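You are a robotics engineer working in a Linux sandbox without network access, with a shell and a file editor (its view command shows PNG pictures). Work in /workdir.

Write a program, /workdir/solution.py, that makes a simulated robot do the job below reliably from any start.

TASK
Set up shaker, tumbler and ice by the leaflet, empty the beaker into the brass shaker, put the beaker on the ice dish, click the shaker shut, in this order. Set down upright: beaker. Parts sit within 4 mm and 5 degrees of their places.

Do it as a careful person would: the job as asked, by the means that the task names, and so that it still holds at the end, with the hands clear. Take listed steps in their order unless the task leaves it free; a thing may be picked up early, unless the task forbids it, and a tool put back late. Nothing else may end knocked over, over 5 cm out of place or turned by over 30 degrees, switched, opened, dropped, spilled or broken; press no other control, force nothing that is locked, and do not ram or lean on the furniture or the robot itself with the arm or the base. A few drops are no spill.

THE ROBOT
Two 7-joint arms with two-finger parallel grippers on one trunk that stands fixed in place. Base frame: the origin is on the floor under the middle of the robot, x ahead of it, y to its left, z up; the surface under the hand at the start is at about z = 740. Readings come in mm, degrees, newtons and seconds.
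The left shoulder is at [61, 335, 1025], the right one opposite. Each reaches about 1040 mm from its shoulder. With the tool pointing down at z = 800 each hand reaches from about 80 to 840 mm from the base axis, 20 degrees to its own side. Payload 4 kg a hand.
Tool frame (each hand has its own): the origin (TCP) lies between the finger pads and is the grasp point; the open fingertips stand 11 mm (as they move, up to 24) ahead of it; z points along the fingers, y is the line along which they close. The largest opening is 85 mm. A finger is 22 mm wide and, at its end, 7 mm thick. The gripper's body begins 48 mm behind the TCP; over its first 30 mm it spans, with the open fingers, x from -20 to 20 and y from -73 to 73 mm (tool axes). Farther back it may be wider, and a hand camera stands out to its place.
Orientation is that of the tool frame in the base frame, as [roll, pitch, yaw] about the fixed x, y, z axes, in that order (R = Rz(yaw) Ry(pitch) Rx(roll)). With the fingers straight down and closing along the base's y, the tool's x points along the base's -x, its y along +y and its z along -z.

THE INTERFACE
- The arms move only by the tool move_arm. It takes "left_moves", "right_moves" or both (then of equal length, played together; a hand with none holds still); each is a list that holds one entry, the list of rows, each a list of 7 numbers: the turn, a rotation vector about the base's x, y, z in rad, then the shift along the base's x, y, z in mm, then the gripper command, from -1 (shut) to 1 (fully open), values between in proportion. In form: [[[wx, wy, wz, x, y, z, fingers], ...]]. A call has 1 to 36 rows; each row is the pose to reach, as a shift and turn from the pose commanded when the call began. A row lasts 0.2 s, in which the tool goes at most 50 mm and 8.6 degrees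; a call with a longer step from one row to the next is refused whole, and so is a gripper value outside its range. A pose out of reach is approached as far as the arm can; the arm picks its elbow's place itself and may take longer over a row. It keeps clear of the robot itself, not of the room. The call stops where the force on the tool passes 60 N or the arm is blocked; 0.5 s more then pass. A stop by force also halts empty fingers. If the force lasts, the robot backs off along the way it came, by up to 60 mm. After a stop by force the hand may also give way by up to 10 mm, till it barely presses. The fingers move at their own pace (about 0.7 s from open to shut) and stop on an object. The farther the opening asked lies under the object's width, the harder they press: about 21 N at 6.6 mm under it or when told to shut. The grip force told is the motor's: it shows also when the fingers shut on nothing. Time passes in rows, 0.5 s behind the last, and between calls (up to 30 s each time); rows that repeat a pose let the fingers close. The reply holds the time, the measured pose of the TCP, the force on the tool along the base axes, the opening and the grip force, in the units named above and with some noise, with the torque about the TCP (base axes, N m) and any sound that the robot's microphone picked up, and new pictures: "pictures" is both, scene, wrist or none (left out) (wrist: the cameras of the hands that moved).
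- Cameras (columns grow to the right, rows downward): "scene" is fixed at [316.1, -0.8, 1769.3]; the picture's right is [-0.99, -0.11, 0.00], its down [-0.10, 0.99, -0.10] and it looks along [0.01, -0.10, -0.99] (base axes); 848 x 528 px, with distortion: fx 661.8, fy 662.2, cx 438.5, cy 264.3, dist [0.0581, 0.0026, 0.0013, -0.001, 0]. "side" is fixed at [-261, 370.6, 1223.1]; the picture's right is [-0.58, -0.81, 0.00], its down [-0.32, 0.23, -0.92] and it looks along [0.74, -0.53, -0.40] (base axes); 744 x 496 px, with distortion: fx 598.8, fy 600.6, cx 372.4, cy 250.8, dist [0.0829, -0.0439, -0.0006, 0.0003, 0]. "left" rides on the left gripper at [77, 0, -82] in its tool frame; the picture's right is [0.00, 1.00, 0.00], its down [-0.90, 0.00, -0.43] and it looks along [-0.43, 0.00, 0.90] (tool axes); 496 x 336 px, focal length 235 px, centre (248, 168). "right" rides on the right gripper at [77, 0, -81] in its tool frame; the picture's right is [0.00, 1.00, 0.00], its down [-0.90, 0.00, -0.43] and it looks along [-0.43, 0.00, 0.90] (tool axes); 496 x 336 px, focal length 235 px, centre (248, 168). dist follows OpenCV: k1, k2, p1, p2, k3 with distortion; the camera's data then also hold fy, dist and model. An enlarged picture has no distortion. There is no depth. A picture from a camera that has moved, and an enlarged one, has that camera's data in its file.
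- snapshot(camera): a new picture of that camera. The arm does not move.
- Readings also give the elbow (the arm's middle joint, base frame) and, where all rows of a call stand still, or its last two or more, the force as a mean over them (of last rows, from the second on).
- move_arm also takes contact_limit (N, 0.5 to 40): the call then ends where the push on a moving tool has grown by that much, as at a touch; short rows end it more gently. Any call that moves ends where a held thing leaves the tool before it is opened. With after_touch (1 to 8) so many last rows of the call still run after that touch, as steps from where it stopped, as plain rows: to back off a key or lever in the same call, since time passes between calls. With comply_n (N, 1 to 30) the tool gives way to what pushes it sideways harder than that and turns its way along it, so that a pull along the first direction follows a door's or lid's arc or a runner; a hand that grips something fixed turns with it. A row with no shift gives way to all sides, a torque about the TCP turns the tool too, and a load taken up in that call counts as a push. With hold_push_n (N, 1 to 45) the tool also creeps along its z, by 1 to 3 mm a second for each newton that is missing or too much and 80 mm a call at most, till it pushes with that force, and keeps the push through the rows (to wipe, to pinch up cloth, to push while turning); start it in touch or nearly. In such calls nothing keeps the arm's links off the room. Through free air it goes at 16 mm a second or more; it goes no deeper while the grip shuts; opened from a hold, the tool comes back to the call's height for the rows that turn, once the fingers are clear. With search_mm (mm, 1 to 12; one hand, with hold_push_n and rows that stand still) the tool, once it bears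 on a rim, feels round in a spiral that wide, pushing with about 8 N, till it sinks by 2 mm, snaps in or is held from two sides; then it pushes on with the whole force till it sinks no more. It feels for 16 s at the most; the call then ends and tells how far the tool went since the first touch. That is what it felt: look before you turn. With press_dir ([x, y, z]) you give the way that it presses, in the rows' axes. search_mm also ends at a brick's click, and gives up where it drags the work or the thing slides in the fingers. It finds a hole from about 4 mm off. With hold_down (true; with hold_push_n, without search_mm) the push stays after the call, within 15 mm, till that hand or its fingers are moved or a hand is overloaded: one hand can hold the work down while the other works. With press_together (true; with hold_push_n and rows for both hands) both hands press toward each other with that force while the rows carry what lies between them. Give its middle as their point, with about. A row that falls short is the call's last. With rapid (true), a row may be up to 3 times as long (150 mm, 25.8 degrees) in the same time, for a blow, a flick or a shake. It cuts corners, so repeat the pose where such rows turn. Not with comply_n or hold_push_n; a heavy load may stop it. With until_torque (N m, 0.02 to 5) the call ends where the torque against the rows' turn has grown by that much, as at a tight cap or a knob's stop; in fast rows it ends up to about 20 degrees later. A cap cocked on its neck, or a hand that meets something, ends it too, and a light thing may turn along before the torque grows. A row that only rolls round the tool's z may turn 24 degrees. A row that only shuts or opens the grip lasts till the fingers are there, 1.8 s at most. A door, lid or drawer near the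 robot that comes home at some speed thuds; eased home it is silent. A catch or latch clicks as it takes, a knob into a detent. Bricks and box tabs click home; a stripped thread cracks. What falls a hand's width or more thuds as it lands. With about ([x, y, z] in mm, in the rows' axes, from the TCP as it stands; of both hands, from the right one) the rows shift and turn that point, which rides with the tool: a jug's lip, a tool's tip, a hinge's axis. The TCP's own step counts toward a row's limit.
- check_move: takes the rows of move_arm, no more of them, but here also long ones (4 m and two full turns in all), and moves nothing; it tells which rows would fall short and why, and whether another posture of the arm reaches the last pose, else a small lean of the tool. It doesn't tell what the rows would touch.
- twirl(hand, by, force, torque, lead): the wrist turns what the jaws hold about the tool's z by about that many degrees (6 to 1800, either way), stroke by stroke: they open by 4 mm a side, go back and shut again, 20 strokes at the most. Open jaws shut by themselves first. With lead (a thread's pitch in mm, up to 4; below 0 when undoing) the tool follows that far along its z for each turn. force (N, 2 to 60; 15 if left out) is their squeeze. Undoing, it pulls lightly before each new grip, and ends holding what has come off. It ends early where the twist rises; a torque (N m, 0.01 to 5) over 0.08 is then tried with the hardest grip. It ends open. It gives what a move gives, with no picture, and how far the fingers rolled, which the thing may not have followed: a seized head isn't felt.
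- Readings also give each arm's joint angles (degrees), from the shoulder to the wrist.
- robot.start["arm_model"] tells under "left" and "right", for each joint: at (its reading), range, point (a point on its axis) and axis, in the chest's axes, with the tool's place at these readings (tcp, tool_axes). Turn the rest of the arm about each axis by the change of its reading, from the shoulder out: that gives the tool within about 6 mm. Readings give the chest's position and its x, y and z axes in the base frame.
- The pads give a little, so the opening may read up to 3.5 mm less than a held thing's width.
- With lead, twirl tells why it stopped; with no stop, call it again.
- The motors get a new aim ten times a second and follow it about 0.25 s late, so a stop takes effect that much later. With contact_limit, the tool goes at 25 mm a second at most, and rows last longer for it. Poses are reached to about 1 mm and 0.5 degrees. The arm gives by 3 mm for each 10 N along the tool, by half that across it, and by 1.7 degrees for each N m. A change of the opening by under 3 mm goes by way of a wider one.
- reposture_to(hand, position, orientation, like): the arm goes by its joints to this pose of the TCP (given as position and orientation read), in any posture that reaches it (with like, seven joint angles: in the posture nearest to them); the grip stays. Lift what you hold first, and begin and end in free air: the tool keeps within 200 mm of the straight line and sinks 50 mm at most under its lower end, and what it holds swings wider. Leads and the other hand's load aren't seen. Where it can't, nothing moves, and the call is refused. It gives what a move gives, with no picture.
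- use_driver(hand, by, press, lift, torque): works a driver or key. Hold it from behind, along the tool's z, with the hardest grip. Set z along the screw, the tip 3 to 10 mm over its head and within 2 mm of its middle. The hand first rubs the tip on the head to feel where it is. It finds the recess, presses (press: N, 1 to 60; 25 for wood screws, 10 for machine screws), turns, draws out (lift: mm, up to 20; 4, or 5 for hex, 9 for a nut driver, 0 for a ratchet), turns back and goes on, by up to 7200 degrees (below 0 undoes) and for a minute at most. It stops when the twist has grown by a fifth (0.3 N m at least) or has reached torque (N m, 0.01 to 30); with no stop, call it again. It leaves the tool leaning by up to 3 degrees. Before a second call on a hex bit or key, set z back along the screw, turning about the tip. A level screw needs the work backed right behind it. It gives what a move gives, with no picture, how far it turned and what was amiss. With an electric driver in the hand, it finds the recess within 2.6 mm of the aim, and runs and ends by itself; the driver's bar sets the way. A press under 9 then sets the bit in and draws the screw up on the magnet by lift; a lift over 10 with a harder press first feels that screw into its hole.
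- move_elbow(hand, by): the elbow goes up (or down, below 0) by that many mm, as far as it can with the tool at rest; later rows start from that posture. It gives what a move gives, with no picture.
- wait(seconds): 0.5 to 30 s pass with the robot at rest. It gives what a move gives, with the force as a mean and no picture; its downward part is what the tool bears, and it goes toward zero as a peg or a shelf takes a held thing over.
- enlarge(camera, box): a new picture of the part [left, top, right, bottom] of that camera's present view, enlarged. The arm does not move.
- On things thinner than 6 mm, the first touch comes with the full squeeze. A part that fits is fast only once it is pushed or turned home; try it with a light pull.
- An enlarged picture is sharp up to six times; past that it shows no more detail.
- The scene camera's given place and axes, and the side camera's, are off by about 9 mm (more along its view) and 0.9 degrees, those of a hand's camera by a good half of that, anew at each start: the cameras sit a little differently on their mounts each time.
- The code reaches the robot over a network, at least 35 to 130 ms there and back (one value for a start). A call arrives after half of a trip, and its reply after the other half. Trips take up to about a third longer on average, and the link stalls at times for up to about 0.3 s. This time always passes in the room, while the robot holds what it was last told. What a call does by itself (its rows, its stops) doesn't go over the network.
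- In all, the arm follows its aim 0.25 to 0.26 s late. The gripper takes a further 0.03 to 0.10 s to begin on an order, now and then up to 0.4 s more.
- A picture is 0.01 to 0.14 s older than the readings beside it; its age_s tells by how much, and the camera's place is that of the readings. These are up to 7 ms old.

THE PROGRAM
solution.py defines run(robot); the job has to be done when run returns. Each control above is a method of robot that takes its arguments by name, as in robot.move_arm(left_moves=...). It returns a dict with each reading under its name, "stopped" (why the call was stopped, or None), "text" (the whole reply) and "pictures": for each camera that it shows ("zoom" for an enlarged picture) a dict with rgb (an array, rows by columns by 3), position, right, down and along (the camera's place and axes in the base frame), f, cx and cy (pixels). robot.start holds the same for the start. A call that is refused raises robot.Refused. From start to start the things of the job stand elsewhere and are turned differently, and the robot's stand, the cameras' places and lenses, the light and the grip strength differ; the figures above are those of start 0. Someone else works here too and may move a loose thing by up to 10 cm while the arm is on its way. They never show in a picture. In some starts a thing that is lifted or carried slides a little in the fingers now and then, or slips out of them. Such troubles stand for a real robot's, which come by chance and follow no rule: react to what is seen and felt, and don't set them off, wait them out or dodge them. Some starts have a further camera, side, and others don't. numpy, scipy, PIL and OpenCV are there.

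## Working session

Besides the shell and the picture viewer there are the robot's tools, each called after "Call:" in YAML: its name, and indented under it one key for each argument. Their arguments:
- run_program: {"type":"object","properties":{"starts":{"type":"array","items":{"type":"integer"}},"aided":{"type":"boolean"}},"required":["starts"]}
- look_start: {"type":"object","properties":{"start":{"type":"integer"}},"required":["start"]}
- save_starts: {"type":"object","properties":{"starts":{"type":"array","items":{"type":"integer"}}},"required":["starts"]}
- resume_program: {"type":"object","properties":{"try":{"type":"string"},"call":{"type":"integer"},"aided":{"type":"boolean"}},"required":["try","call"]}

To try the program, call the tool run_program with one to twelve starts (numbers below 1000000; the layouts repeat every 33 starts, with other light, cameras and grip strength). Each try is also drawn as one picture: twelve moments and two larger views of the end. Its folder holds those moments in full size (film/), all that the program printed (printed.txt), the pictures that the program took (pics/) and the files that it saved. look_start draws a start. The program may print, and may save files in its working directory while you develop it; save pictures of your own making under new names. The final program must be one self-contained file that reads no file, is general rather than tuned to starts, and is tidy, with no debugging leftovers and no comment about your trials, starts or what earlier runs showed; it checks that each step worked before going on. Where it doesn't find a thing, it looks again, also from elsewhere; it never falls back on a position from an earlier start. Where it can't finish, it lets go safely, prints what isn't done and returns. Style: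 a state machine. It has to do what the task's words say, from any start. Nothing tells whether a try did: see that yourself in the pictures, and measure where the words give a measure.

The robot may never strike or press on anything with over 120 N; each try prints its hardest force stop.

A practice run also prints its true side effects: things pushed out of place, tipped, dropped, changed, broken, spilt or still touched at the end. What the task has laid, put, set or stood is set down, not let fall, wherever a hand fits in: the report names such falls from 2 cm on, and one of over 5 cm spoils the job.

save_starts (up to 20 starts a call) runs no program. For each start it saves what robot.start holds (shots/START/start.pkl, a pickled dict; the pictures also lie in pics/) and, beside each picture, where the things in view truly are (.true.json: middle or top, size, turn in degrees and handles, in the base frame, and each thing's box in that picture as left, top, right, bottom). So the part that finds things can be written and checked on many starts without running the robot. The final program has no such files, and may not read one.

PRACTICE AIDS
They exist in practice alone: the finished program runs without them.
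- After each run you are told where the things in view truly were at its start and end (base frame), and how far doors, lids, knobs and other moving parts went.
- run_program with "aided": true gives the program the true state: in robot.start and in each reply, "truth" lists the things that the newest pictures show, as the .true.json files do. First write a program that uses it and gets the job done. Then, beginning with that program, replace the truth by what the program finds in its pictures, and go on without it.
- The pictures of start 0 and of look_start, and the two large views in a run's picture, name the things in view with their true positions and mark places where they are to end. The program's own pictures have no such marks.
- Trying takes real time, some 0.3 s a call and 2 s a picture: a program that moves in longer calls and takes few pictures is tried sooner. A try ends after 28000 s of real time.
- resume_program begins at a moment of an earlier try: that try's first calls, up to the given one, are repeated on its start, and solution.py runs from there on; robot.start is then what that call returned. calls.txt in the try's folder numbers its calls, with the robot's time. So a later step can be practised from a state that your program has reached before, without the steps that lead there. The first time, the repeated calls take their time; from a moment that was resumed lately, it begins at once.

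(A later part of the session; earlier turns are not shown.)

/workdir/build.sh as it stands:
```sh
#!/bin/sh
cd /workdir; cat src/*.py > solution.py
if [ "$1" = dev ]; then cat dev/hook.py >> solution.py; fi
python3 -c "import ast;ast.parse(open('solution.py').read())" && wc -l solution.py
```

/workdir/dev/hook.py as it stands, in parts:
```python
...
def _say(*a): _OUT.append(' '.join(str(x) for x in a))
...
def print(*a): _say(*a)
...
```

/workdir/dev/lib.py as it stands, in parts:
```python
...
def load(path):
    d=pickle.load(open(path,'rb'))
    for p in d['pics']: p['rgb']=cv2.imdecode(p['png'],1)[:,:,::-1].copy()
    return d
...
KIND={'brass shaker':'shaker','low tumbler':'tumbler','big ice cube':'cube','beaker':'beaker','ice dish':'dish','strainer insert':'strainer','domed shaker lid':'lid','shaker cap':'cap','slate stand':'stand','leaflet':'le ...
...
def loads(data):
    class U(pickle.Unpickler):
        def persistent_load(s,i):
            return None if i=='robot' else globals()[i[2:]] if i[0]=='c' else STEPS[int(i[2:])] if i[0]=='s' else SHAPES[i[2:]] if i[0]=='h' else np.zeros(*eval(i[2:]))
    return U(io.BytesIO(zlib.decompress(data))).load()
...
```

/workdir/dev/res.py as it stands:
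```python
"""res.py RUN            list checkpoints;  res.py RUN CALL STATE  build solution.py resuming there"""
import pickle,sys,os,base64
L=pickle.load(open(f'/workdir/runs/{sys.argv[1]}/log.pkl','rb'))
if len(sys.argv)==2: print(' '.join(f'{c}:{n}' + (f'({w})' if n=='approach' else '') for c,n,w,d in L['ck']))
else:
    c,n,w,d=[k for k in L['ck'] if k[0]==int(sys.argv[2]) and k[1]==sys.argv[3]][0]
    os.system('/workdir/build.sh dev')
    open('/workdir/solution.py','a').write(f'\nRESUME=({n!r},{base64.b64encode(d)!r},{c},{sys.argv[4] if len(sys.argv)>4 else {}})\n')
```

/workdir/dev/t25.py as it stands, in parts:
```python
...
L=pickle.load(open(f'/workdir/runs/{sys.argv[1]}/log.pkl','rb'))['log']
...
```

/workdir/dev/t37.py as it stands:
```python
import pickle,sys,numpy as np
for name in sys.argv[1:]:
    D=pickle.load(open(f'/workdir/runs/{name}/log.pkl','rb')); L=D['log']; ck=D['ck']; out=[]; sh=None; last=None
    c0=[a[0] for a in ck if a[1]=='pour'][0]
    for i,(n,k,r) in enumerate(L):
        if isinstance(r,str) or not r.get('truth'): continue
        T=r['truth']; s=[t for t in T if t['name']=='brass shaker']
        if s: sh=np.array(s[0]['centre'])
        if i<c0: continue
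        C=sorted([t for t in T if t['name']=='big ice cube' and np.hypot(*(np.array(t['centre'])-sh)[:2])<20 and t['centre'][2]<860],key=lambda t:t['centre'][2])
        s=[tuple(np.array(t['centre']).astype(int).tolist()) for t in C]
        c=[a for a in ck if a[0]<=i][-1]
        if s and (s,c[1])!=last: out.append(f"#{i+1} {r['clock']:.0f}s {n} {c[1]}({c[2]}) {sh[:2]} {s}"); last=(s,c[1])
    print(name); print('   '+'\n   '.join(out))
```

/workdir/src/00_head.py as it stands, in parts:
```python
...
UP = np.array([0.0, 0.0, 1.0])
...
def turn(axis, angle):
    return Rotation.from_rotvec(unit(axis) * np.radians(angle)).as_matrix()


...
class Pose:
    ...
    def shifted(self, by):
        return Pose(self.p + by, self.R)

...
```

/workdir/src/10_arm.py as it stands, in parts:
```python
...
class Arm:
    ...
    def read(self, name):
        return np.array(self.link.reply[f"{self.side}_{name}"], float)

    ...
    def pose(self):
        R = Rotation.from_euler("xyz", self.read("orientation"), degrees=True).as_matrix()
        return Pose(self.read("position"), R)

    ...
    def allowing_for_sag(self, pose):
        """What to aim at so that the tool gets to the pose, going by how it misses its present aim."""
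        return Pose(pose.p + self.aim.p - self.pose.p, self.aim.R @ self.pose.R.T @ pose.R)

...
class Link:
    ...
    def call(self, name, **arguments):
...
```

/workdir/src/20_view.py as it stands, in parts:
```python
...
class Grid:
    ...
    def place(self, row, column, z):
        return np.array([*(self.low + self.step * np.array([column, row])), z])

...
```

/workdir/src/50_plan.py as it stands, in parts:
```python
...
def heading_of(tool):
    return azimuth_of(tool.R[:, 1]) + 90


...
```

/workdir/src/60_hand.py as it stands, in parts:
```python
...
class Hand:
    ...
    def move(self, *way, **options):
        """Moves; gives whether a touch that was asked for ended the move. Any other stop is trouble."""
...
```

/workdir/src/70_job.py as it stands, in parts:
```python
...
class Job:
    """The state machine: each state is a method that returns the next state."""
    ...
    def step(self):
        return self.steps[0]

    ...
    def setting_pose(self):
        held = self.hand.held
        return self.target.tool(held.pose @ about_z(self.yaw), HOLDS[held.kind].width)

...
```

```bash
cd /workdir && sed -i "s/{r\['clock'\]:.0f}/{r.get('clock',0):.0f}/" dev/t37.py && python3 dev/t37.py 025_start34 025_start35 025_start40 025_start39
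```

```text
025_start34
   #233 0s enlarge pour(beaker) [519. -20.] [(519, -20, 780), (519, -21, 817)]
   #244 0s enlarge carry(beaker) [519. -20.] [(519, -20, 780), (519, -21, 817)]
   #249 349s move_arm let_down(beaker) [519. -20.] [(519, -20, 780), (519, -21, 817)]
   #252 354s move_arm release(beaker) [519. -20.] [(519, -20, 780), (519, -21, 817)]
   #254 360s move_arm check(beaker) [519. -20.] [(519, -20, 780), (519, -21, 817)]
   #262 0s check_move choose(None) [519. -20.] [(519, -20, 780), (519, -21, 817)]
   #264 0s check_move approach(strainer) [519. -20.] [(519, -20, 780), (519, -21, 817)]
   #267 388s move_arm grasp(strainer) [519. -20.] [(519, -20, 780), (519, -21, 817)]
   #271 0s enlarge carry(strainer) [519. -20.] [(519, -20, 780), (519, -21, 817)]
   #276 401s move_arm let_down(strainer) [519. -20.] [(519, -20, 780), (519, -21, 817)]
   #279 406s move_arm release(strainer) [519. -20.] [(519, -20, 780), (519, -21, 817)]
   #281 0s check_move check(strainer) [519. -20.] [(519, -20, 780), (519, -21, 817)]
   #287 0s check_move approach(lid) [519. -20.] [(519, -20, 780), (519, -21, 817)]
   #290 419s move_arm grasp(lid) [519. -20.] [(519, -20, 780), (519, -21, 817)]
   #294 0s enlarge carry(lid) [519. -20.] [(519, -20, 780), (519, -21, 817)]
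   #299 432s move_arm let_down(lid) [519. -20.] [(519, -20, 780), (519, -21, 817)]
   #301 436s move_arm let_down(lid) [519. -20.] [(524, -19, 780), (526, -19, 817)]
   #302 440s move_arm let_down(lid) [519. -20.] [(526, -19, 780), (528, -19, 817)]
   #303 441s move_arm let_down(lid) [519. -21.] [(527, -20, 781), (528, -20, 818)]
   #304 442s move_arm release(lid) [520. -21.] [(527, -20, 780), (529, -20, 817)]
   #306 0s check_move check(lid) [520. -21.] [(527, -20, 780), (529, -20, 817)]
   #312 0s check_move approach(cap) [520. -21.] [(527, -20, 780), (529, -20, 817)]
   #315 456s move_arm grasp(cap) [520. -21.] [(527, -20, 780), (529, -20, 817)]
   #319 0s enlarge carry(cap) [520. -21.] [(527, -20, 780), (529, -20, 817)]
   #324 470s move_arm let_down(cap) [520. -21.] [(527, -20, 780), (529, -20, 817)]
   #328 479s move_arm let_down(cap) [520. -22.] [(527, -20, 781), (529, -20, 818)]
   #329 480s move_arm release(cap) [520. -21.] [(527, -20, 780), (529, -20, 817)]
   #331 0s check_move check(cap) [520. -21.] [(527, -20, 780), (529, -20, 817)]
   #337 0s check_move finish(None) [520. -21.] [(527, -20, 780), (529, -20, 817)]
025_start35
   #244 0s enlarge pour(beaker) [368. -22.] [(368, -24, 780), (368, -23, 817)]
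   #255 0s enlarge carry(beaker) [368. -22.] [(368, -24, 780), (368, -23, 817)]
   #260 359s move_arm let_down(beaker) [368. -22.] [(368, -24, 780), (368, -23, 817)]
   #263 364s move_arm release(beaker) [368. -22.] [(368, -24, 780), (368, -23, 817)]
   #265 369s move_arm check(beaker) [368. -22.] [(368, -24, 780), (368, -23, 817)]
   #275 0s check_move choose(None) [368. -22.] [(368, -24, 780), (368, -23, 817)]
   #277 0s check_move approach(strainer) [368. -22.] [(368, -24, 780), (368, -23, 817)]
   #280 408s move_arm grasp(strainer) [368. -22.] [(368, -24, 780), (368, -23, 817)]
   #284 0s enlarge carry(strainer) [368. -22.] [(368, -24, 780), (368, -23, 817)]
   #289 421s move_arm let_down(strainer) [368. -22.] [(368, -24, 780), (368, -23, 817)]
   #292 426s move_arm release(strainer) [368. -22.] [(368, -24, 780), (368, -23, 817)]
   #294 0s check_move check(strainer) [368. -22.] [(368, -24, 780), (368, -23, 817)]
   #300 437s move_arm approach(lid) [368. -22.] [(368, -24, 780), (368, -23, 817)]
   #305 445s move_arm grasp(lid) [368. -22.] [(368, -24, 780), (368, -23, 817)]
   #309 0s enlarge carry(lid) [368. -22.] [(368, -24, 780), (368, -23, 817)]
   #314 458s move_arm let_down(lid) [368. -22.] [(368, -24, 780), (368, -23, 817)]
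   #316 462s move_arm let_down(lid) [368. -22.] [(376, -23, 780), (376, -21, 817)]
   #317 465s move_arm let_down(lid) [369. -22.] [(376, -22, 781), (376, -21, 818)]
   #319 467s move_arm release(lid) [368. -22.] [(376, -22, 780), (376, -21, 817)]
   #321 0s check_move check(lid) [368. -22.] [(376, -22, 780), (376, -21, 817)]
   #327 479s move_arm approach(cap) [368. -22.] [(376, -22, 780), (376, -21, 817)]
   #332 490s move_arm grasp(cap) [368. -22.] [(376, -22, 780), (376, -21, 817)]
   #336 0s enlarge carry(cap) [368. -22.] [(376, -22, 780), (376, -21, 817)]
   #341 503s move_arm let_down(cap) [368. -22.] [(376, -22, 780), (376, -21, 817)]
   #344 512s move_arm let_down(cap) [368. -22.] [(376, -22, 781), (376, -21, 817)]
   #345 512s move_arm let_down(cap) [368. -22.] [(376, -22, 780), (376, -21, 817)]
   #346 513s move_arm release(cap) [368. -22.] [(376, -22, 780), (376, -21, 817)]
   #348 0s check_move check(cap) [368. -22.] [(376, -22, 780), (376, -21, 817)]
   #354 0s check_move finish(None) [368. -22.] [(376, -22, 780), (376, -21, 817)]
025_start40
   #235 0s enlarge pour(beaker) [467.  27.] [(468, 24, 780), (468, 26, 817)]
   #246 0s enlarge carry(beaker) [467.  27.] [(468, 24, 780), (468, 26, 817)]
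   #251 342s move_arm let_down(beaker) [467.  27.] [(468, 24, 780), (468, 26, 817)]
   #254 347s move_arm release(beaker) [467.  27.] [(468, 24, 780), (468, 26, 817)]
   #256 352s move_arm check(beaker) [467.  27.] [(468, 24, 780), (468, 26, 817)]
   #266 0s check_move choose(None) [467.  27.] [(468, 24, 780), (468, 26, 817)]
   #268 0s check_move approach(strainer) [467.  27.] [(468, 24, 780), (468, 26, 817)]
   #271 383s move_arm grasp(strainer) [467.  27.] [(468, 24, 780), (468, 26, 817)]
   #275 0s enlarge carry(strainer) [467.  27.] [(468, 24, 780), (468, 26, 817)]
   #280 396s move_arm let_down(strainer) [467.  27.] [(468, 24, 780), (468, 26, 817)]
   #283 401s move_arm release(strainer) [467.  27.] [(468, 24, 780), (468, 26, 817)]
   #285 0s check_move check(strainer) [467.  27.] [(468, 24, 780), (468, 26, 817)]
   #291 0s check_move approach(lid) [467.  27.] [(468, 24, 780), (468, 26, 817)]
   #294 414s move_arm grasp(lid) [467.  27.] [(468, 24, 780), (468, 26, 817)]
   #298 0s enlarge carry(lid) [467.  27.] [(468, 24, 780), (468, 26, 817)]
   #303 425s move_arm let_down(lid) [467.  27.] [(468, 24, 780), (468, 26, 817)]
   #305 429s move_arm let_down(lid) [468.  27.] [(475, 29, 780), (475, 31, 817)]
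   #308 434s move_arm release(lid) [468.  27.] [(475, 29, 780), (475, 31, 817)]
   #310 0s check_move check(lid) [468.  27.] [(475, 29, 780), (475, 31, 817)]
   #316 0s check_move approach(cap) [468.  27.] [(475, 29, 780), (475, 31, 817)]
   #319 450s move_arm grasp(cap) [468.  27.] [(475, 29, 780), (475, 31, 817)]
   #323 0s enlarge carry(cap) [468.  27.] [(475, 29, 780), (475, 31, 817)]
   #328 463s move_arm let_down(cap) [468.  27.] [(475, 29, 780), (475, 31, 817)]
   #333 473s move_arm release(cap) [468.  27.] [(475, 29, 780), (475, 31, 817)]
   #335 0s check_move check(cap) [468.  27.] [(475, 29, 780), (475, 31, 817)]
   #341 0s check_move finish(None) [468.  27.] [(475, 29, 780), (475, 31, 817)]
025_start39
   #247 0s enlarge pour(beaker) [519. -23.] [(519, -24, 780), (518, -23, 817)]
   #258 0s enlarge carry(beaker) [519. -23.] [(519, -24, 780), (518, -23, 817)]
   #263 367s move_arm let_down(beaker) [519. -23.] [(519, -24, 780), (518, -23, 817)]
   #266 372s move_arm release(beaker) [519. -23.] [(519, -24, 780), (518, -23, 817)]
   #268 378s move_arm check(beaker) [519. -23.] [(519, -24, 780), (518, -23, 817)]
   #278 0s check_move choose(None) [519. -23.] [(519, -24, 780), (518, -23, 817)]
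   #280 0s check_move approach(strainer) [519. -23.] [(519, -24, 780), (518, -23, 817)]
   #283 409s move_arm grasp(strainer) [519. -23.] [(519, -24, 780), (518, -23, 817)]
   #287 0s enlarge carry(strainer) [519. -23.] [(519, -24, 780), (518, -23, 817)]
   #292 422s move_arm let_down(strainer) [519. -23.] [(519, -24, 780), (518, -23, 817)]
   #295 427s move_arm release(strainer) [519. -23.] [(519, -24, 780), (518, -23, 817)]
   #297 0s check_move check(strainer) [519. -23.] [(519, -24, 780), (518, -23, 817)]
   #303 0s check_move approach(lid) [519. -23.] [(519, -24, 780), (518, -23, 817)]
   #306 440s move_arm grasp(lid) [519. -23.] [(519, -24, 780), (518, -23, 817)]
   #310 0s enlarge carry(lid) [519. -23.] [(519, -24, 780), (518, -23, 817)]
   #317 460s move_arm let_down(lid) [519. -23.] [(519, -24, 780), (518, -23, 817)]
   #319 465s move_arm let_down(lid) [519. -23.] [(523, -22, 780), (522, -22, 817)]
   #320 468s move_arm let_down(lid) [520. -22.] [(524, -22, 781), (523, -21, 818)]
   #322 470s move_arm release(lid) [519. -23.] [(524, -22, 780), (522, -22, 817)]
   #324 0s check_move check(lid) [519. -23.] [(524, -22, 780), (522, -22, 817)]
   #330 0s check_move approach(cap) [519. -23.] [(524, -22, 780), (522, -22, 817)]
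   #333 485s move_arm grasp(cap) [519. -23.] [(524, -22, 780), (522, -22, 817)]
   #337 0s enlarge carry(cap) [519. -23.] [(524, -22, 780), (522, -22, 817)]
   #342 498s move_arm let_down(cap) [519. -23.] [(524, -22, 780), (522, -22, 817)]
   #345 506s move_arm let_down(cap) [519. -23.] [(524, -22, 780), (522, -21, 817)]
   #347 508s move_arm release(cap) [519. -23.] [(524, -22, 780), (522, -21, 817)]
   #349 0s check_move check(cap) [519. -23.] [(524, -22, 780), (522, -21, 817)]
   #355 0s check_move finish(None) [519. -23.] [(524, -22, 780), (522, -21, 817)]
```

```bash
cd /workdir && cat dev/t25.py; cat > dev/t38.py <<'EOF'
import pickle,sys,numpy as np
np.set_printoptions(precision=1,suppress=True)
for name in sys.argv[1:]:
    D=pickle.load(open(f'/workdir/runs/{name}/log.pkl','rb')); L=D['log']; ck=D['ck']
    c0=[a[0] for a in ck if a[1]=='let_down' and a[2]=='lid'][0]; c1=[a[0] for a in ck if a[1]=='release' and a[2]=='lid'][0]
    print(name)
    for i in range(c0,c1+1):
        n,k,r=L[i]
        if n!='move_arm': continue
        side='left' if 'left_moves' in k else 'right'; T={}
        for t in r['truth']: T.setdefault(t['name'],[]).append(t)
        sh=T['brass shaker'][0]; C=sorted([t for t in T.get('big ice cube',[]) if np.hypot(*(np.array(t['centre'])-sh['centre'])[:2])<20],key=lambda t:t['centre'][2])
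        f=lambda t:(*np.array(t['centre']).astype(int).tolist(),t['tilt'])
        print(' ',i+1,side[0],round(r['clock'],1),np.array(r[side+'_position']),np.array(r[side+'_wrist_force']),'S',f(sh),'L',f(T['domed shaker lid'][0]),'St',[f(t) for t in T.get('strainer insert',[])],[f(t)[:2] for t in C],'stop' if r['stopped'] else '','snap' if 'heard' in r['text'] else '')
EOF
python3 dev/t38.py $(ls runs | grep ^025)
```

```text
import pickle,sys,numpy as np
np.set_printoptions(precision=2,suppress=True,linewidth=170)
L=pickle.load(open(f'/workdir/runs/{sys.argv[1]}/log.pkl','rb'))['log']
for i in range(int(sys.argv[2])-1,int(sys.argv[3])):
    n,k,r=L[i]
    T=[(t['centre'],t['tilt']) for t in r.get('truth',[]) if len(sys.argv)>4 and sys.argv[4] in t['name']] if isinstance(r,dict) else ''
    if n!='move_arm': print(i+1,n,T); continue
    s='left' if 'left_moves' in k else 'right'
    print(i+1,r['clock'],len(k[s+'_moves'][0]),k.get('contact_limit'),np.array(r[s+'_position']),np.array(r[s+'_wrist_force']),np.array(r[s+'_moment']),r[s+'_grip_width'],r[s+'_grasp_force'],(r['stopped'] or '')[:20],T)
025_start34
  299 r 432.2 [515.9 -22.6 949.4] [-0.3  0.3 -0.7] S (519, -20, 817, 0) L (519, -21, 918, 1) St [(519, -21, 882, 0)] [(519, -20), (519, -21)]  
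  300 r 433.6 [517.8 -22.2 940.8] [ 0.8 -0.2 -0.9] S (519, -20, 817, 0) L (521, -20, 909, 1) St [(519, -21, 882, 0)] [(519, -20), (519, -21)]  
  301 r 436.5 [516.5 -21.5 929.3] [-1.4 -0.6 -0.3] S (519, -20, 817, 0) L (520, -20, 898, 0) St [(520, -20, 882, 0)] [(524, -19), (526, -19)] stop 
  302 r 439.7 [516.3 -21.7 928. ] [-2.5 -2.9 14.4] S (519, -20, 817, 0) L (519, -20, 896, 0) St [(520, -20, 882, 0)] [(526, -19), (528, -19)]  snap
  303 r 440.8 [516.1 -22.7 928.1] [-0.9  0.4 -3.9] S (519, -21, 817, 0) L (519, -21, 897, 0) St [(520, -21, 882, 0)] [(527, -20), (528, -20)]  
  304 r 441.8 [516.8 -22.1 930.3] [-1.   0.   0.3] S (520, -21, 817, 0) L (520, -21, 896, 0) St [(520, -22, 882, 0)] [(527, -20), (529, -20)]  
025_start35
  314 r 457.7 [368.2 -21.9 950.9] [ 0.4 -0.6 -0.3] S (368, -22, 817, 0) L (368, -21, 918, 1) St [(368, -23, 882, 0)] [(368, -24), (368, -23)]  
  315 r 459.1 [369.1 -24.3 941.7] [ 0.9 -0.2 -0.8] S (368, -22, 817, 0) L (370, -24, 909, 1) St [(368, -23, 882, 0)] [(368, -24), (368, -23)]  
  316 r 461.9 [368.1 -23.2 930.9] [-1.4  0.   0.5] S (368, -22, 817, 0) L (369, -23, 898, 1) St [(369, -23, 882, 0)] [(376, -23), (376, -21)] stop 
  317 r 465.4 [368.5 -22.3 929.4] [-0.6  0.  -0.1] S (369, -22, 817, 0) L (369, -22, 897, 0) St [(369, -22, 882, 0)] [(376, -22), (376, -21)] stop snap
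  318 r 466.2 [368.7 -23.  929.3] [ 0.8  0.3 -1.8] S (369, -22, 817, 0) L (369, -22, 897, 0) St [(369, -23, 882, 0)] [(376, -22), (376, -21)]  
  319 r 467.2 [368.9 -23.  929.5] [-0.2 -0.5  1. ] S (368, -22, 817, 0) L (368, -22, 896, 0) St [(369, -22, 882, 0)] [(376, -22), (376, -21)]  
025_start37
  343 r 473.1 [516.6 -23.5 949.2] [-0.1 -0.1 -0.3] S (517, -23, 817, 0) L (517, -24, 916, 1) St [(517, -23, 882, 0)] [(516, -23), (517, -24)]  
  344 r 474.4 [517.  -23.4 940. ] [ 0.2  0.3 -1.2] S (517, -23, 817, 0) L (517, -23, 907, 1) St [(517, -23, 882, 0)] [(516, -23), (517, -24)]  
  345 r 477.2 [517.4 -23.6 931. ] [0.2 0.  0. ] S (517, -23, 817, 0) L (517, -24, 898, 1) St [(517, -23, 882, 0)] [(516, -23), (517, -24)] stop 
  346 r 480.3 [517.2 -22.8 929.2] [-2.7 -1.4 15.7] S (517, -23, 817, 0) L (517, -23, 896, 0) St [(518, -23, 882, 0)] [(516, -23), (517, -24)]  snap
  347 r 481.1 [517.3 -22.7 929.3] [-0.1 -0.3 -0.1] S (517, -23, 817, 0) L (517, -23, 897, 0) St [(518, -23, 882, 0)] [(516, -23), (517, -24)]  
  348 r 482.3 [517.2 -22.7 928.7] [-0.4  0.1 -0.6] S (517, -23, 817, 0) L (517, -23, 896, 0) St [(517, -23, 882, 0)] [(516, -23), (517, -24)]  
025_start39
  317 r 460.1 [516.8 -23.6 951.8] [-1.  -0.8 -1.2] S (519, -23, 817, 0) L (520, -23, 918, 0) St [(519, -22, 882, 0)] [(519, -24), (518, -23)]  
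  318 r 461.5 [516.4 -24.4 943.3] [-0.4 -0.4 -0.8] S (519, -23, 817, 0) L (519, -23, 910, 0) St [(519, -22, 882, 0)] [(519, -24), (518, -23)]  
  319 r 464.7 [516.3 -23.9 931.2] [-1.4 -0.3 -0.1] S (519, -23, 817, 0) L (519, -23, 898, 0) St [(519, -23, 882, 0)] [(523, -22), (522, -22)] stop 
  320 r 467.9 [517.3 -22.8 930. ] [-3.9 -3.4 16.8] S (520, -22, 817, 1) L (521, -22, 897, 1) St [(521, -22, 882, 1)] [(524, -22), (523, -21)]  snap
  321 r 468.7 [517.7 -22.4 930.2] [-0.6 -0.4  0.5] S (520, -22, 817, 1) L (521, -22, 897, 1) St [(521, -22, 882, 1)] [(524, -22), (523, -21)]  
  322 r 469.7 [517.9 -21.5 930.2] [1.  0.1 0. ] S (519, -23, 817, 0) L (519, -23, 896, 0) St [(519, -23, 882, 0)] [(524, -22), (522, -22)]  
025_start40
  303 r 425.2 [468.1  25.9 949.1] [-0.2  0.2 -1.5] S (467, 27, 817, 0) L (468, 26, 916, 1) St [(467, 27, 882, 0)] [(468, 24), (468, 26)]  
  304 r 426.4 [467.5  26.8 940.7] [ 0.8  0.7 -0.2] S (467, 27, 817, 0) L (468, 27, 908, 1) St [(467, 27, 882, 0)] [(468, 24), (468, 26)]  
  305 r 429.1 [467.3  26.1 931.2] [-0.1  0.2  1.4] S (468, 27, 817, 0) L (468, 26, 898, 1) St [(468, 27, 882, 0)] [(475, 29), (475, 31)] stop 
  306 r 432.3 [467.9  27.1 929.6] [-1.5 -1.9 14.7] S (468, 27, 817, 0) L (468, 27, 896, 0) St [(468, 27, 882, 0)] [(475, 29), (475, 31)]  snap
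  307 r 433.1 [467.8  26.9 929.6] [-0.9  0.2 -0.2] S (468, 27, 817, 0) L (468, 27, 896, 0) St [(468, 27, 882, 0)] [(475, 29), (475, 31)]  
  308 r 434.0 [468.3  27.8 929.3] [-1.4 -0.2  0.3] S (468, 27, 817, 0) L (468, 27, 896, 0) St [(468, 27, 882, 0)] [(475, 29), (475, 31)]  
025_start43
  299 r 442.5 [518.4 -21.3 948.6] [ 0.3  0.1 -0.3] S (518, -22, 817, 0) L (519, -21, 917, 1) St [(519, -22, 882, 0)] [(519, -21), (518, -24)]  
  300 r 443.9 [517.8 -22.  939. ] [-0.6  0.3 -1.6] S (518, -22, 817, 0) L (518, -22, 908, 1) St [(519, -22, 882, 0)] [(519, -21), (518, -24)]  
  301 r 446.8 [518.8 -22.5 929.6] [-0.7 -0.6  0.2] S (518, -22, 817, 0) L (519, -22, 898, 1) St [(519, -22, 882, 0)] [(518, -22), (517, -24)] stop 
  302 r 450.0 [519.5 -21.7 928.2] [-4.  -2.5 16.7] S (519, -22, 817, 0) L (520, -22, 897, 0) St [(520, -21, 882, 0)] [(518, -22), (518, -24)]  snap
  303 r 450.9 [519.1 -21.2 928.2] [-0.8 -0.5  1.7] S (519, -22, 817, 0) L (519, -21, 897, 0) St [(520, -21, 882, 0)] [(518, -22), (518, -24)]  
  304 r 452.1 [519.8 -21.1 928.4] [-1.1  0.9 -0.5] S (519, -22, 817, 0) L (519, -22, 896, 0) St [(519, -22, 882, 0)] [(518, -22), (517, -24)]  
025_start44
  335 r 463.9 [517.1  28.  952. ] [ 0.3 -0.4 -0.9] S (517, 27, 817, 0) L (519, 28, 918, 1) St [(518, 27, 882, 0)] [(517, 28), (517, 26)]  
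  336 r 465.3 [516.2  25.6 941.3] [ 0.   0.  -0.7] S (517, 27, 817, 0) L (518, 26, 907, 1) St [(518, 27, 882, 0)] [(517, 28), (517, 26)]  
  337 r 468.0 [515.8  26.2 932.1] [-1.4  0.1  0.2] S (517, 27, 817, 0) L (518, 27, 898, 1) St [(518, 27, 882, 0)] [(517, 28), (517, 26)] stop 
  338 r 471.1 [515.9  27.  930.7] [-3.5 -2.  15.7] S (517, 27, 817, 0) L (518, 27, 897, 0) St [(518, 27, 882, 0)] [(518, 28), (518, 27)]  snap
  339 r 471.9 [515.9  26.8 930.8] [-0.6 -0.1  0.9] S (517, 27, 817, 0) L (518, 27, 897, 0) St [(518, 27, 882, 0)] [(518, 28), (518, 27)]  
  340 r 472.9 [516.   26.8 930.8] [ 0.8 -0.7  0. ] S (517, 27, 817, 0) L (517, 27, 896, 0) St [(518, 27, 882, 0)] [(517, 28), (517, 27)]  
025_start46
  305 r 457.6 [417.4  26.  949.8] [0.8 0.6 0.4] S (417, 26, 817, 0) L (418, 26, 916, 1) St [(418, 26, 882, 0)] [(417, 25), (417, 27)]  
  306 r 458.8 [417.7  26.2 942.5] [-0.3 -0.7 -0.3] S (417, 26, 817, 0) L (418, 26, 909, 1) St [(418, 26, 882, 0)] [(417, 25), (417, 27)]  
  307 r 461.8 [417.4  26.1 931.5] [-1.  0.  0.] S (417, 26, 817, 0) L (418, 26, 898, 0) St [(418, 26, 882, 0)] [(417, 25), (417, 27)] stop 
  308 r 465.2 [417.7  26.4 930.5] [-0.6 -0.4  0.4] S (418, 26, 817, 0) L (418, 26, 897, 0) St [(418, 26, 882, 0)] [(418, 25), (418, 27)] stop snap
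  309 r 466.0 [417.6  26.4 930.5] [-1.2 -0.5  0. ] S (418, 26, 817, 0) L (418, 26, 897, 0) St [(418, 26, 882, 0)] [(418, 25), (418, 27)]  
  310 r 467.2 [417.6  26.4 930.5] [-0.6 -0.2 -0.5] S (418, 26, 817, 0) L (418, 26, 896, 0) St [(418, 26, 882, 0)] [(418, 25), (418, 27)]  
```

```bash
cd /workdir && ls start0/pics shots | head -30; python3 - <<'EOF'
import json,glob
f=sorted(glob.glob('shots/*/pics/*scene*.true.json'))[0]; print(f); print(open(f).read()[:2500])
EOF
```

```text
shots:
0
1
10
11
12
13
14
15
16
17
18
19
2
20
21
22
23
24
25
26
27
28
29
3
30
31
32
4
5
shots/0/pics/000_scene.true.json
{"time_s": 0.0, "things": [{"name": "brass shaker", "centre": [547.0, -8.0, 798.0], "size": [82.0, 82.0, 118.0], "yaw": 24.0, "tilt": 57, "foot_top_z": [727.0, 870.0], "box": [238, 286, 334, 345]}, {"name": "low tumbler", "centre": [433.0, -392.0, 786.0], "size": [66.0, 66.0, 72.0], "yaw": -104.0, "tilt": 0, "foot_top_z": [750.0, 822.0], "box": [373, 44, 418, 96]}, {"name": "big ice cube", "centre": [305.0, 170.0, 772.0], "size": [37.0, 37.0, 37.0], "yaw": -3.0, "tilt": 0, "foot_top_z": [754.0, 791.0], "box": [427, 441, 456, 474]}, {"name": "big ice cube", "centre": [305.0, 108.0, 772.0], "size": [37.0, 37.0, 37.0], "yaw": 4.0, "tilt": 0, "foot_top_z": [754.0, 791.0], "box": [433, 399, 460, 428]}, {"name": "big ice cube", "centre": [305.0, 46.0, 772.0], "size": [37.0, 37.0, 37.0], "yaw": -1.0, "tilt": 0, "foot_top_z": [754.0, 791.0], "box": [437, 356, 465, 385]}, {"name": "beaker", "centre": [454.0, 150.0, 806.0], "size": [58.0, 58.0, 112.0], "yaw": -16.0, "tilt": 0, "foot_top_z": [750.0, 862.0], "box": [308, 411, 361, 464]}, {"name": "ice dish", "centre": [305.0, 108.0, 754.0], "size": [190.0, 78.0, 9.0], "yaw": -90.0, "tilt": 0, "foot_top_z": [750.0, 759.0], "box": [415,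 346, 478, 481]}, {"name": "strainer insert", "centre": [497.0, -149.0, 759.0], "size": [82.0, 82.0, 27.0], "yaw": 28.0, "tilt": 10, "foot_top_z": [736.0, 783.0], "box": [324, 202, 365, 255]}, {"name": "domed shaker lid", "centre": [316.0, -300.0, 779.0], "size": [89.0, 89.0, 58.0], "yaw": -90.0, "tilt": 0, "foot_top_z": [750.0, 808.0], "box": [438, 116, 495, 173]}, {"name": "shaker cap", "centre": [214.0, -158.0, 752.0], "size": [47.0, 47.0, 24.0], "yaw": 29.0, "tilt": 0, "foot_top_z": [740.0, 764.0], "box": [508, 227, 539, 258]}, {"name": "slate stand", "centre": [368.0, -120.0, 760.0], "size": [200.0, 100.0, 20.0], "yaw": -90.0, "tilt": 0, "foot_top_z": [750.0, 770.0], "box": [381, 187, 460, 324]}, {"name": "shaker board", "centre": [368.0, -120.0, 745.0], "size": [660.0, 210.0, 10.0], "yaw": -90.0, "tilt": 0, "foot_top_z": [740.0, 750.0], "box": [326, 43, 510, 485]}, {"name": "leaflet", "centre": [705.0, -106.0, 873.0], "size": [420.0, 193.0, 265.0], "yaw": -80.0, "tilt": 0, "foot_top_z": [740.0, 1005.0], "box": [65, 36, 270, 402]}]}
```

View /workdir/runs/025_start34/film.png

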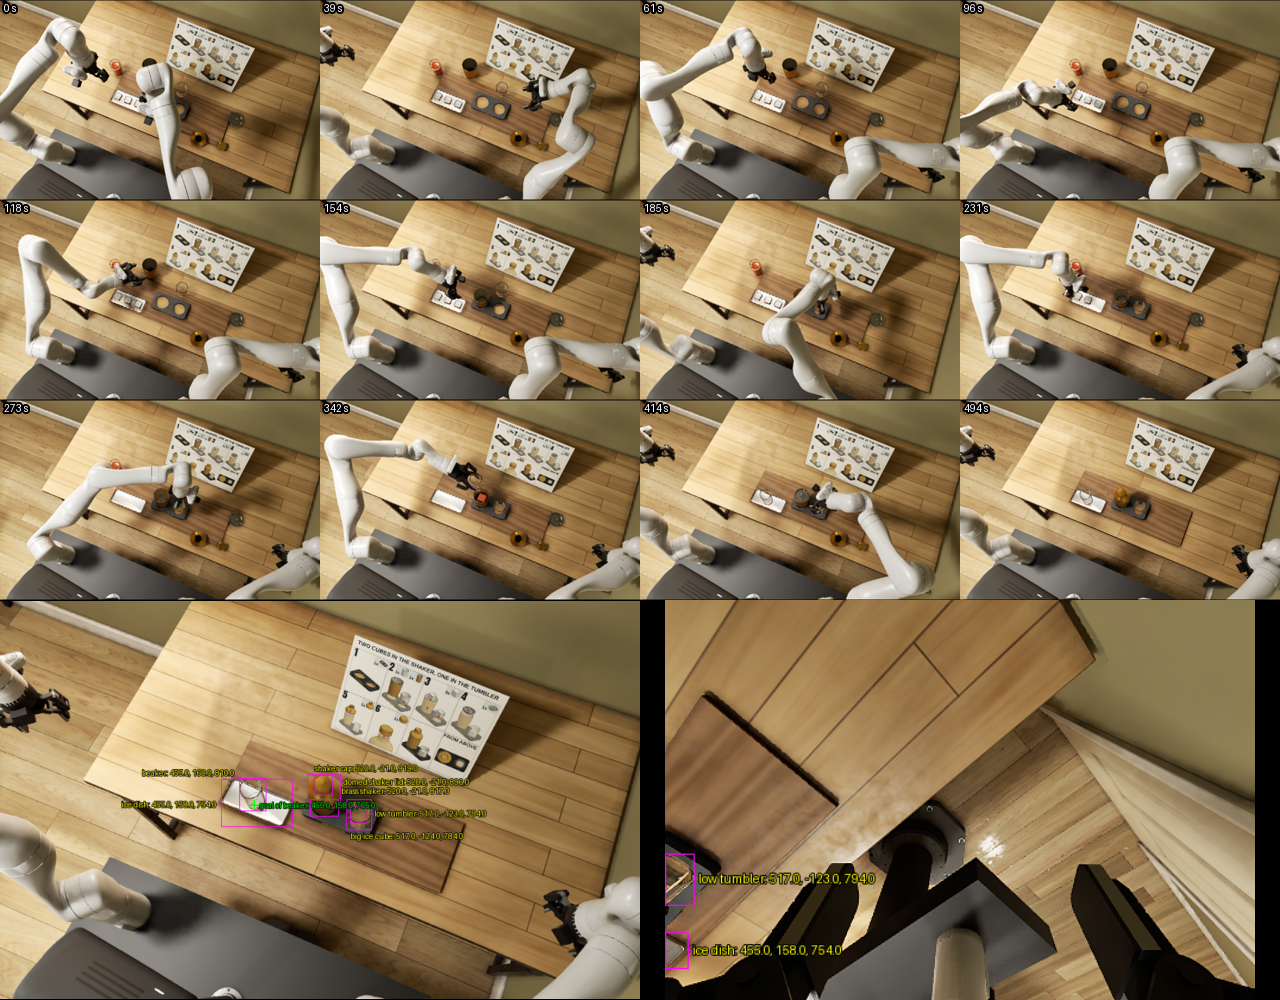

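```bash
cd /workdir && python3 dev/res.py 025_start35 | tr ' ' '\n' | tail -22 | tr '\n' ' '; grep -A6 "choose lid" runs/025_start*/log.txt | grep -E "held|base" | cut -c1-150
cat > dev/xl.py <<'EOF'

def _cubes():
    sh=[t for t in _TRUTH if t['name']=='brass shaker'][0]
    C=sorted([t for t in _TRUTH if t['name']=='big ice cube' and np.hypot(*(np.array(t['centre'])-sh['centre'])[:2])<20 and t['centre'][2]<850],key=lambda t:t['centre'][2])
    li=[t for t in _TRUTH if 'lid' in t['name']][0]
    return f"S{sh['centre'][:2]} t{sh['tilt']} L{li['centre']} t{li['tilt']} "+str([tuple((np.array(t['centre'])-sh['centre'])[:2].astype(int).tolist()) for t in C])
def _exp(j):
    hand,arm=j.hand,j.hand.arm; place=j.setting_pose()
    for dx,dy in [(-.5,0),(-1,0),(-1.5,0),(-2.2,0),(-.5,0),(0,0),(.5,0),(1,0),(-1,0),(-2,0),(-.7,1),(-.7,-1),(-.7,1.7),(-.7,-1.7)]:
        p=place.shifted([dx,dy,0])
        for h,sp in ((22,25),(13,15),(-8,6)):
            if hand.move(arm.allowing_for_sag(p).shifted(h*UP),speed=sp,spin=10,contact_limit=2.5): break
        j.link.call('wait',seconds=1.5)
        _say((dx,dy),arm.pose.p-place.p,arm.force,_cubes())
        hand.move(arm.aim.shifted(12*UP),speed=8)
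        _say('      up',_cubes())
    return None
Job.let_down=_exp
EOF
```

```text
276:approach(strainer) 279:grasp 283:carry 288:let_down 291:release 293:check 299:choose 299:approach(lid) 304:grasp 308:carry 313:let_down 318:release 320:check 326:choose 326:approach(cap) 331:grasp 335:carry 340:let_down 345:release 347:check 353:choose 353:finish runs/025_start34/log.txt-  #294 held 0.63 w39.8 prior err[-0.   0.3 -0.4] t12/12 fit err[0.5 0.9 0.3] t11/12
runs/025_start34/log.txt-  #297 held 0.62 w39.8 prior err[0.8 0.4 0.6] t0/1 fit err[0.1 0.4 0.2] t0/1
runs/025_start34/log.txt-     base shaker 0.56 [1.  0.6 0. ] err[ 0.3  0.7 -0.5] t0/0
runs/025_start35/log.txt-  #309 held 0.60 w39.5 prior err[-1.4 -1.4  0.3] t7/7 fit err[-1.4 -0.5  0.1] t7/7
runs/025_start35/log.txt-  #312 held 0.54 w39.5 prior err[-0.6  0.  -0.1] t0/1 fit err[-0.5 -0.1  0. ] t0/1
runs/025_start35/log.txt-     base shaker 0.53 [0.6 0.5 0. ] err[-0.2 -0.7 -0.5] t0/0
runs/025_start37/log.txt-  #338 held 0.56 w39.3 prior err[-0.2 -0.  -0.2] t7/7 fit err[-0.3  0.5  0.6] t7/7
runs/025_start37/log.txt-  #341 held 0.59 w39.3 prior err[-0.3  0.3  1.8] t0/1 fit err[0.1 0.8 2. ] t0/1
runs/025_start37/log.txt-     base shaker 0.52 [0.7 0.4 0. ] err[ 0.2  0.4 -0.5] t0/0
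runs/025_start39/log.txt-  #310 held 0.63 w39.8 prior err[-1.6 -0.3 -0.4] t8/8 fit err[-0.8 -1.   0.1] t9/8
runs/025_start39/log.txt-  #315 held 0.61 w39.8 prior err[-0.5 -1.4  0.2] t0/0 fit err[-0.7 -1.6 -0.2] t0/0
runs/025_start39/log.txt-     base shaker 0.56 [ 1.3 -0.6  0. ] err[-0.3 -1.  -0.5] t0/0
runs/025_start40/log.txt-  #298 held 0.64 w39.2 prior err[ 0.4 -0.  -0.2] t0/0 fit err[1.  0.4 1. ] t1/0
runs/025_start40/log.txt-  #301 held 0.57 w39.2 prior err[1.1 0.9 1.6] t0/1 fit err[1.2 0.9 1.7] t1/1
runs/025_start40/log.txt-     base shaker 0.49 [ 1.5  0.1 -0. ] err[ 1.4  0.4 -0.5] t0/0
runs/025_start43/log.txt-  #294 held 0.61 w39.9 prior err[ 1.4  0.2 -0.9] t10/10 fit err[ 0.8 -0.7  0.1] t9/10
runs/025_start43/log.txt-  #297 held 0.63 w39.9 prior err[ 0.9 -0.   0. ] t0/0 fit err[1.  0.1 1.1] t1/0
runs/025_start43/log.txt-     base shaker 0.54 [ 1.1 -0.2 -0. ] err[ 1.4 -0.2 -0.5] t0/0
runs/025_start44/log.txt-  #330 held 0.63 w40.2 prior err[-1.3 -0.6 -0.2] t8/8 fit err[-0.8  0.3  0.5] t7/8
runs/025_start44/log.txt-  #333 held 0.59 w40.2 prior err[-0.9  0.2  1.4] t0/1 fit err[-1.   0.7  1.2] t0/1
runs/025_start44/log.txt-     base shaker 0.57 [ 0.2  0.7 -0. ] err[ 0.1  1.  -0.5] t0/0
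runs/025_start46/log.txt-  #300 held 0.64 w39.8 prior err[-0.2  0.2  0.3] t0/0 fit err[ 0.2 -0.3  0.4] t1/0
runs/025_start46/log.txt-  #303 held 0.57 w39.8 prior err[ 0.5 -0.8 -0.3] t0/1 fit err[ 0.3 -1.  -0. ] t1/1
runs/025_start46/log.txt-     base shaker 0.60 [0.  0.1 0. ] err[ 0.9 -0.4 -0.5] t0/0
```

```bash
cd /workdir && python3 dev/res.py 025_start35 313 let_down && cat dev/xl.py >> solution.py
```

```text
2178 solution.py
```

Call:
resume_program:
  try: "025_start35"
  call: 313
  aided: true

```text
start 35: the program ran to its end; ended at 558 s after 63 calls; force stops 0; side effects: cobbler lid is still touched; picture: runs/026_start35/film.png
truly, at the start (base frame, mm): brass shaker middle [464.0, 136.0, 809.0], turned 110.0 degrees; low tumbler middle [347.0, -232.0, 786.0], turned 63.0 degrees; big ice cube middle [305.0, 220.0, 772.0], turned -3.0 degrees; big ice cube middle [305.0, 158.0, 772.0], turned 4.0 degrees; big ice cube middle [305.0, 96.0, 772.0], turned -1.0 degrees; beaker middle [401.0, 291.0, 796.0], turned -176.0 degrees; ice dish middle [305.0, 158.0, 754.0], turned -90.0 degrees; strainer insert middle [464.0, -392.0, 763.0], turned -50.0 degrees; domed shaker lid middle [511.0, -106.0, 774.0], turned -177.0 degrees; shaker cap middle [326.0, -415.0, 758.0], turned 45.0 degrees
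truly, at the end (base frame, mm): brass shaker middle [368.0, -23.0, 817.0], turned 110.0 degrees; low tumbler middle [368.0, -123.0, 794.0], turned 63.0 degrees; big ice cube middle [367.0, -123.0, 784.0], turned 0.0 degrees; big ice cube middle [365.0, -21.0, 818.0], turned 57.0 degrees; big ice cube middle [368.0, -19.0, 781.0], turned 56.0 degrees; beaker middle [305.0, 157.0, 810.0], turned 169.0 degrees; ice dish middle [305.0, 158.0, 754.0], turned -90.0 degrees; strainer insert middle [367.0, -25.0, 884.0], turned -48.0 degrees; domed shaker lid middle [367.0, -25.0, 910.0], turned -180.0 degrees; shaker cap middle [326.0, -416.0, 758.0], turned 45.0 degrees; slate stand middle [368.0, -70.0, 760.0], turned -90.0 degrees; shaker board middle [368.0, -70.0, 745.0], turned -90.0 degrees; leaflet middle [684.0, -63.0, 873.0], turned -91.0 degrees
 real 680 mem 85
```

```bash
cd /workdir && cat runs/026_start35/log.txt
```

```text
(-0.5, 0) [-0.5 -0.2  2.1] [-0.6  0.1  0.8] S[368.0, -23.0] t0 L[368.0, -23.0, 898.0] t1 [(-1, 0), (-2, -1)]
      up S[368.0, -23.0] t0 L[369.0, -22.0, 911.0] t1 [(-1, 0), (-2, -1)]
(-1, 0) [-0.7 -0.1  2.1] [0.4 0.2 0.2] S[368.0, -23.0] t0 L[368.0, -22.0, 898.0] t1 [(-2, 0), (-2, -1)]
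      up S[368.0, -22.0] t0 L[367.0, -22.0, 910.0] t1 [(-2, -1), (-2, -2)]
(-1.5, 0) [-1.5 -0.8  2.5] [-0.3 -0.3  0.7] S[368.0, -22.0] t0 L[368.0, -23.0, 898.0] t1 [(-2, -1), (-2, -2)]
      up S[368.0, -22.0] t0 L[367.0, -23.0, 903.0] t0 [(-2, -1), (-2, -2)]
(-2.2, 0) [-1.8  0.9  8.9] [ 0.3 -2.3  1.2] S[368.0, -22.0] t0 L[367.0, -21.0, 898.0] t1 [(-4, 3), (-4, 2)]
      up S[368.0, -22.0] t0 L[367.0, -21.0, 910.0] t1 [(-4, 4), (-4, 2)]
(-0.5, 0) [-1.  -0.6  8.7] [ 0.6 -0.1  0.3] S[368.0, -22.0] t0 L[368.0, -23.0, 898.0] t0 [(-4, 4), (-4, 2)]
      up S[368.0, -22.0] t0 L[369.0, -22.0, 909.0] t0 [(-4, 4), (-4, 2)]
(0, 0) [-0.6  0.2  8.9] [-1.  -1.3 -0.5] S[368.0, -22.0] t0 L[369.0, -22.0, 898.0] t0 [(0, 5), (0, 4)]
      up S[368.0, -22.0] t0 L[369.0, -22.0, 910.0] t1 [(0, 5), (0, 4)]
(0.5, 0) [ 0.6 -0.3 13.2] [-0.3  0.3 -1. ] S[369.0, -22.0] t0 L[370.0, -22.0, 902.0] t0 [(-1, 5), (-1, 4)]
      up S[368.0, -22.0] t0 L[370.0, -22.0, 910.0] t0 [(0, 5), (0, 4)]
(1, 0) [ 0.3  0.3 13.9] [-1.8 -0.4  0.7] S[368.0, -22.0] t0 L[369.0, -22.0, 898.0] t0 [(6, -3), (3, -2)]
      up S[368.0, -22.0] t0 L[369.0, -22.0, 911.0] t0 [(1, -1), (-3, 2)]
(-1, 0) [-0.2 -0.2 13.7] [-0.7  0.3  0.5] S[368.0, -22.0] t0 L[369.0, -23.0, 898.0] t0 [(3, -2), (0, 0)]
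      up S[368.0, -22.0] t0 L[369.0, -23.0, 910.0] t0 [(6, 3), (6, 3)]
(-2, 0) [-1.5  0.7 13.8] [ 0.4 -0.3  0.3] S[368.0, -22.0] t0 L[367.0, -22.0, 898.0] t0 [(1, 4), (-2, 5)]
      up S[368.0, -22.0] t0 L[366.0, -22.0, 909.0] t0 [(2, 0), (-1, 0)]
(-0.7, 1) [-1.6  1.7 13.9] [ 0.5  0.4 -0.2] S[368.0, -22.0] t0 L[367.0, -21.0, 898.0] t0 [(5, 1), (4, 1)]
      up S[368.0, -22.0] t0 L[369.0, -22.0, 910.0] t1 [(1, 6), (0, 6)]
(-0.7, -1) [-1.3 -0.3 13.8] [ 0.   0.3 -0.2] S[368.0, -23.0] t0 L[368.0, -23.0, 898.0] t0 [(5, 3), (5, 3)]
      up S[368.0, -23.0] t0 L[367.0, -23.0, 909.0] t0 [(2, 5), (0, 5)]
(-0.7, 1.7) [-0.3  1.7 22.3] [-1.2  0.7 -0.7] S[368.0, -23.0] t0 L[369.0, -21.0, 906.0] t1 [(-1, 4), (-3, 4)]
      up S[368.0, -23.0] t0 L[368.0, -22.0, 918.0] t1 [(2, 1), (0, 0)]
(-0.7, -1.7) [-0.7 -1.2 14.5] [0.5 1.9 0.2] S[368.0, -23.0] t0 L[368.0, -24.0, 898.0] t1 [(3, 5), (1, 3)]
      up S[367.0, -23.0] t0 L[367.0, -25.0, 910.0] t1 [(0, 3), (-2, 1)]
```

```bash
cd /workdir && cat > dev/t39.py <<'EOF'
exec(open('/workdir/dev/lib.py').read())
import collections
A=collections.defaultdict(list)
for name in sorted(os.listdir('runs')):
    if name[:3] not in sys.argv[1:] or not os.path.exists(f'runs/{name}/log.pkl'): continue
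    D=pickle.load(open(f'runs/{name}/log.pkl','rb')); L=D['log']; ck=D['ck']
    for a,b in zip(ck,ck[1:]):
        if a[1]!='let_down' or a[2] not in('lid','cap','strainer','shaker','tumbler'): continue
        j=loads(a[3])
        if j.setting_aside: continue
        place=j.setting_pose(); side=j.hand.arm.side; H=turn(UP,heading_of(place))
        for i in range(a[0],b[0]):
            n,k,r=L[i]
            if n=='move_arm' and r['stopped']:
                e=(np.array(r[side+'_position'])-place.p)@H; F=np.array(r[side+'_wrist_force'])@H
                n,k,r0=L[i-1]
                if n!='move_arm': break
                me=[t for t in r0['truth'] if KIND.get(t['name'])==a[2]]; ba=[t for t in r0['truth'] if KIND.get(t['name'])==j.step.base]
                if not me or not ba: break
                seat=np.array(ba[0]['centre'])+(j.scene['stand'].pose.R@j.step.seat.p if j.step.base=='stand' else 0)
                true=(np.array(me[0]['centre'])-seat)@H; e0=(np.array(r0[side+'_position'])-place.p)@H
                A[a[2]].append([*e[:2],*F[:2],*(true-e0)[:2]])
                if a[2]=='lid': print(name,side[0],round(heading_of(place)),e.round(1),F.round(1),(true-e0)[:2].round(1),j.misses)
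                break
for k,v in A.items(): print(k,len(v),'e,F,bias',np.mean(v,0),np.std(v,0))
EOF
python3 dev/t39.py 016 018 025
```

```text
016_start12 r -15 [-1.  -0.6  1.5] [ 0.9 -1.3 -0.8] [0.6 1.3] 0
016_start23 r 15 [-0.2  0.5  0.7] [-1.9  0.4 -0.1] [ 0.7 -1.5] 0
016_start24 r 15 [-0.5 -0.2 -0.3] [-1.4 -0.1 -1.6] [1.1 0.4] 0
016_start29 r 15 [1.6 0.4 8.9] [-0.4  0.6 -1.4] [ 0.8 -1.3] 0
016_start29 r 15 [-0.   0.1  0.5] [-1.3  0.2 -0.6] [ 1.  -1.1] 1
016_start3 r 15 [0.2 0.2 7. ] [-0.5  0.2 -0.2] [0.8 1.5] 0
016_start3 r 15 [ 1.1 -0.8 -0.1] [-2.1 -0.6  0.2] [0.5 1. ] 1
016_start5 r 30 [1.1 0.3 8. ] [-0.1 -0.5 -1.7] [1.  1.1] 0
016_start5 r 30 [-1.6 -0.2  0.7] [ 0.8 -0.8  1. ] [-0.3  0.6] 1
018_start36 r 45 [-0.5 -0.   2.9] [-0.4  0.2  1.3] [-0.2 -0.1] 0
018_start41 r -15 [0.2 0.4 3.1] [ 0.5 -0.9 -0.1] [0.1 0.4] 0
018_start49 r 60 [-0.5 -0.   2. ] [-0.  -0.7  0.8] [ 1.7 -0.2] 0
018_start50 r 15 [ 0.1 -0.   2.2] [-0.7 -0.   0.5] [0.2 0.4] 0
018_start55 r 30 [-0.7 -0.5  3.3] [-0.5 -0.1 -0.7] [0.9 0.4] 0
018_start59 r -15 [-0.3 -0.9  3. ] [1.2 0.7 0.6] [-1.1  0.8] 0
018_start62 r 0 [ 0.1 -0.4  2.4] [ 0.3 -0.2 -0.1] [ 0.1 -0.3] 0
018_start96 r 15 [-0.5 -0.   0.8] [-1.  -0.6  0.4] [ 0.3 -0.5] 0
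025_start34 r 30 [0.2 0.  2.2] [-1.5  0.2 -0.3] [0.8 0.2] 0
025_start35 r 45 [-0.6 -0.1  2. ] [-1.   1.   0.5] [ 0.7 -1.3] 0
025_start37 r 60 [ 0.  -0.4  3.9] [ 0.1 -0.2  0. ] [ 0. -0.] 0
025_start39 r 15 [-0.1 -0.3  1.6] [-1.4  0.1 -0.1] [0.1 0.8] 0
025_start40 r 60 [-0.7 -0.   3.5] [0.1 0.2 1.4] [ 0.5 -1. ] 0
025_start43 r 30 [-0.4 -0.6  3.1] [-0.9 -0.2  0.2] [ 1.  -0.3] 0
025_start44 r 15 [-0.4 -0.1  2.9] [-1.3  0.5  0.2] [ 0.9 -0.5] 0
025_start46 r 30 [-0.4 -0.1  2.4] [-0.9  0.5  0. ] [ 0.9 -0.4] 0
shaker 38 e,F,bias [ 0.08 -0.01 -0.05 -0.08  1.    0.21] [1.01 0.72 0.73 0.67 1.36 0.6 ]
tumbler 54 e,F,bias [-0.05  0.01 -0.02 -0.11  2.13 -0.16] [1.21 1.12 0.6  0.48 2.08 0.78]
strainer 22 e,F,bias [-0.15  0.01 -0.39  0.13  0.34  0.06] [0.55 0.58 0.88 0.61 0.8  0.62]
lid 25 e,F,bias [-0.15 -0.13 -0.53 -0.05  0.53  0.02] [0.66 0.36 0.86 0.55 0.56 0.84]
cap 34 e,F,bias [ 0.05  0.02 -0.25 -0.02  1.5   0.01] [0.8  0.86 0.59 0.65 1.75 0.56]
```

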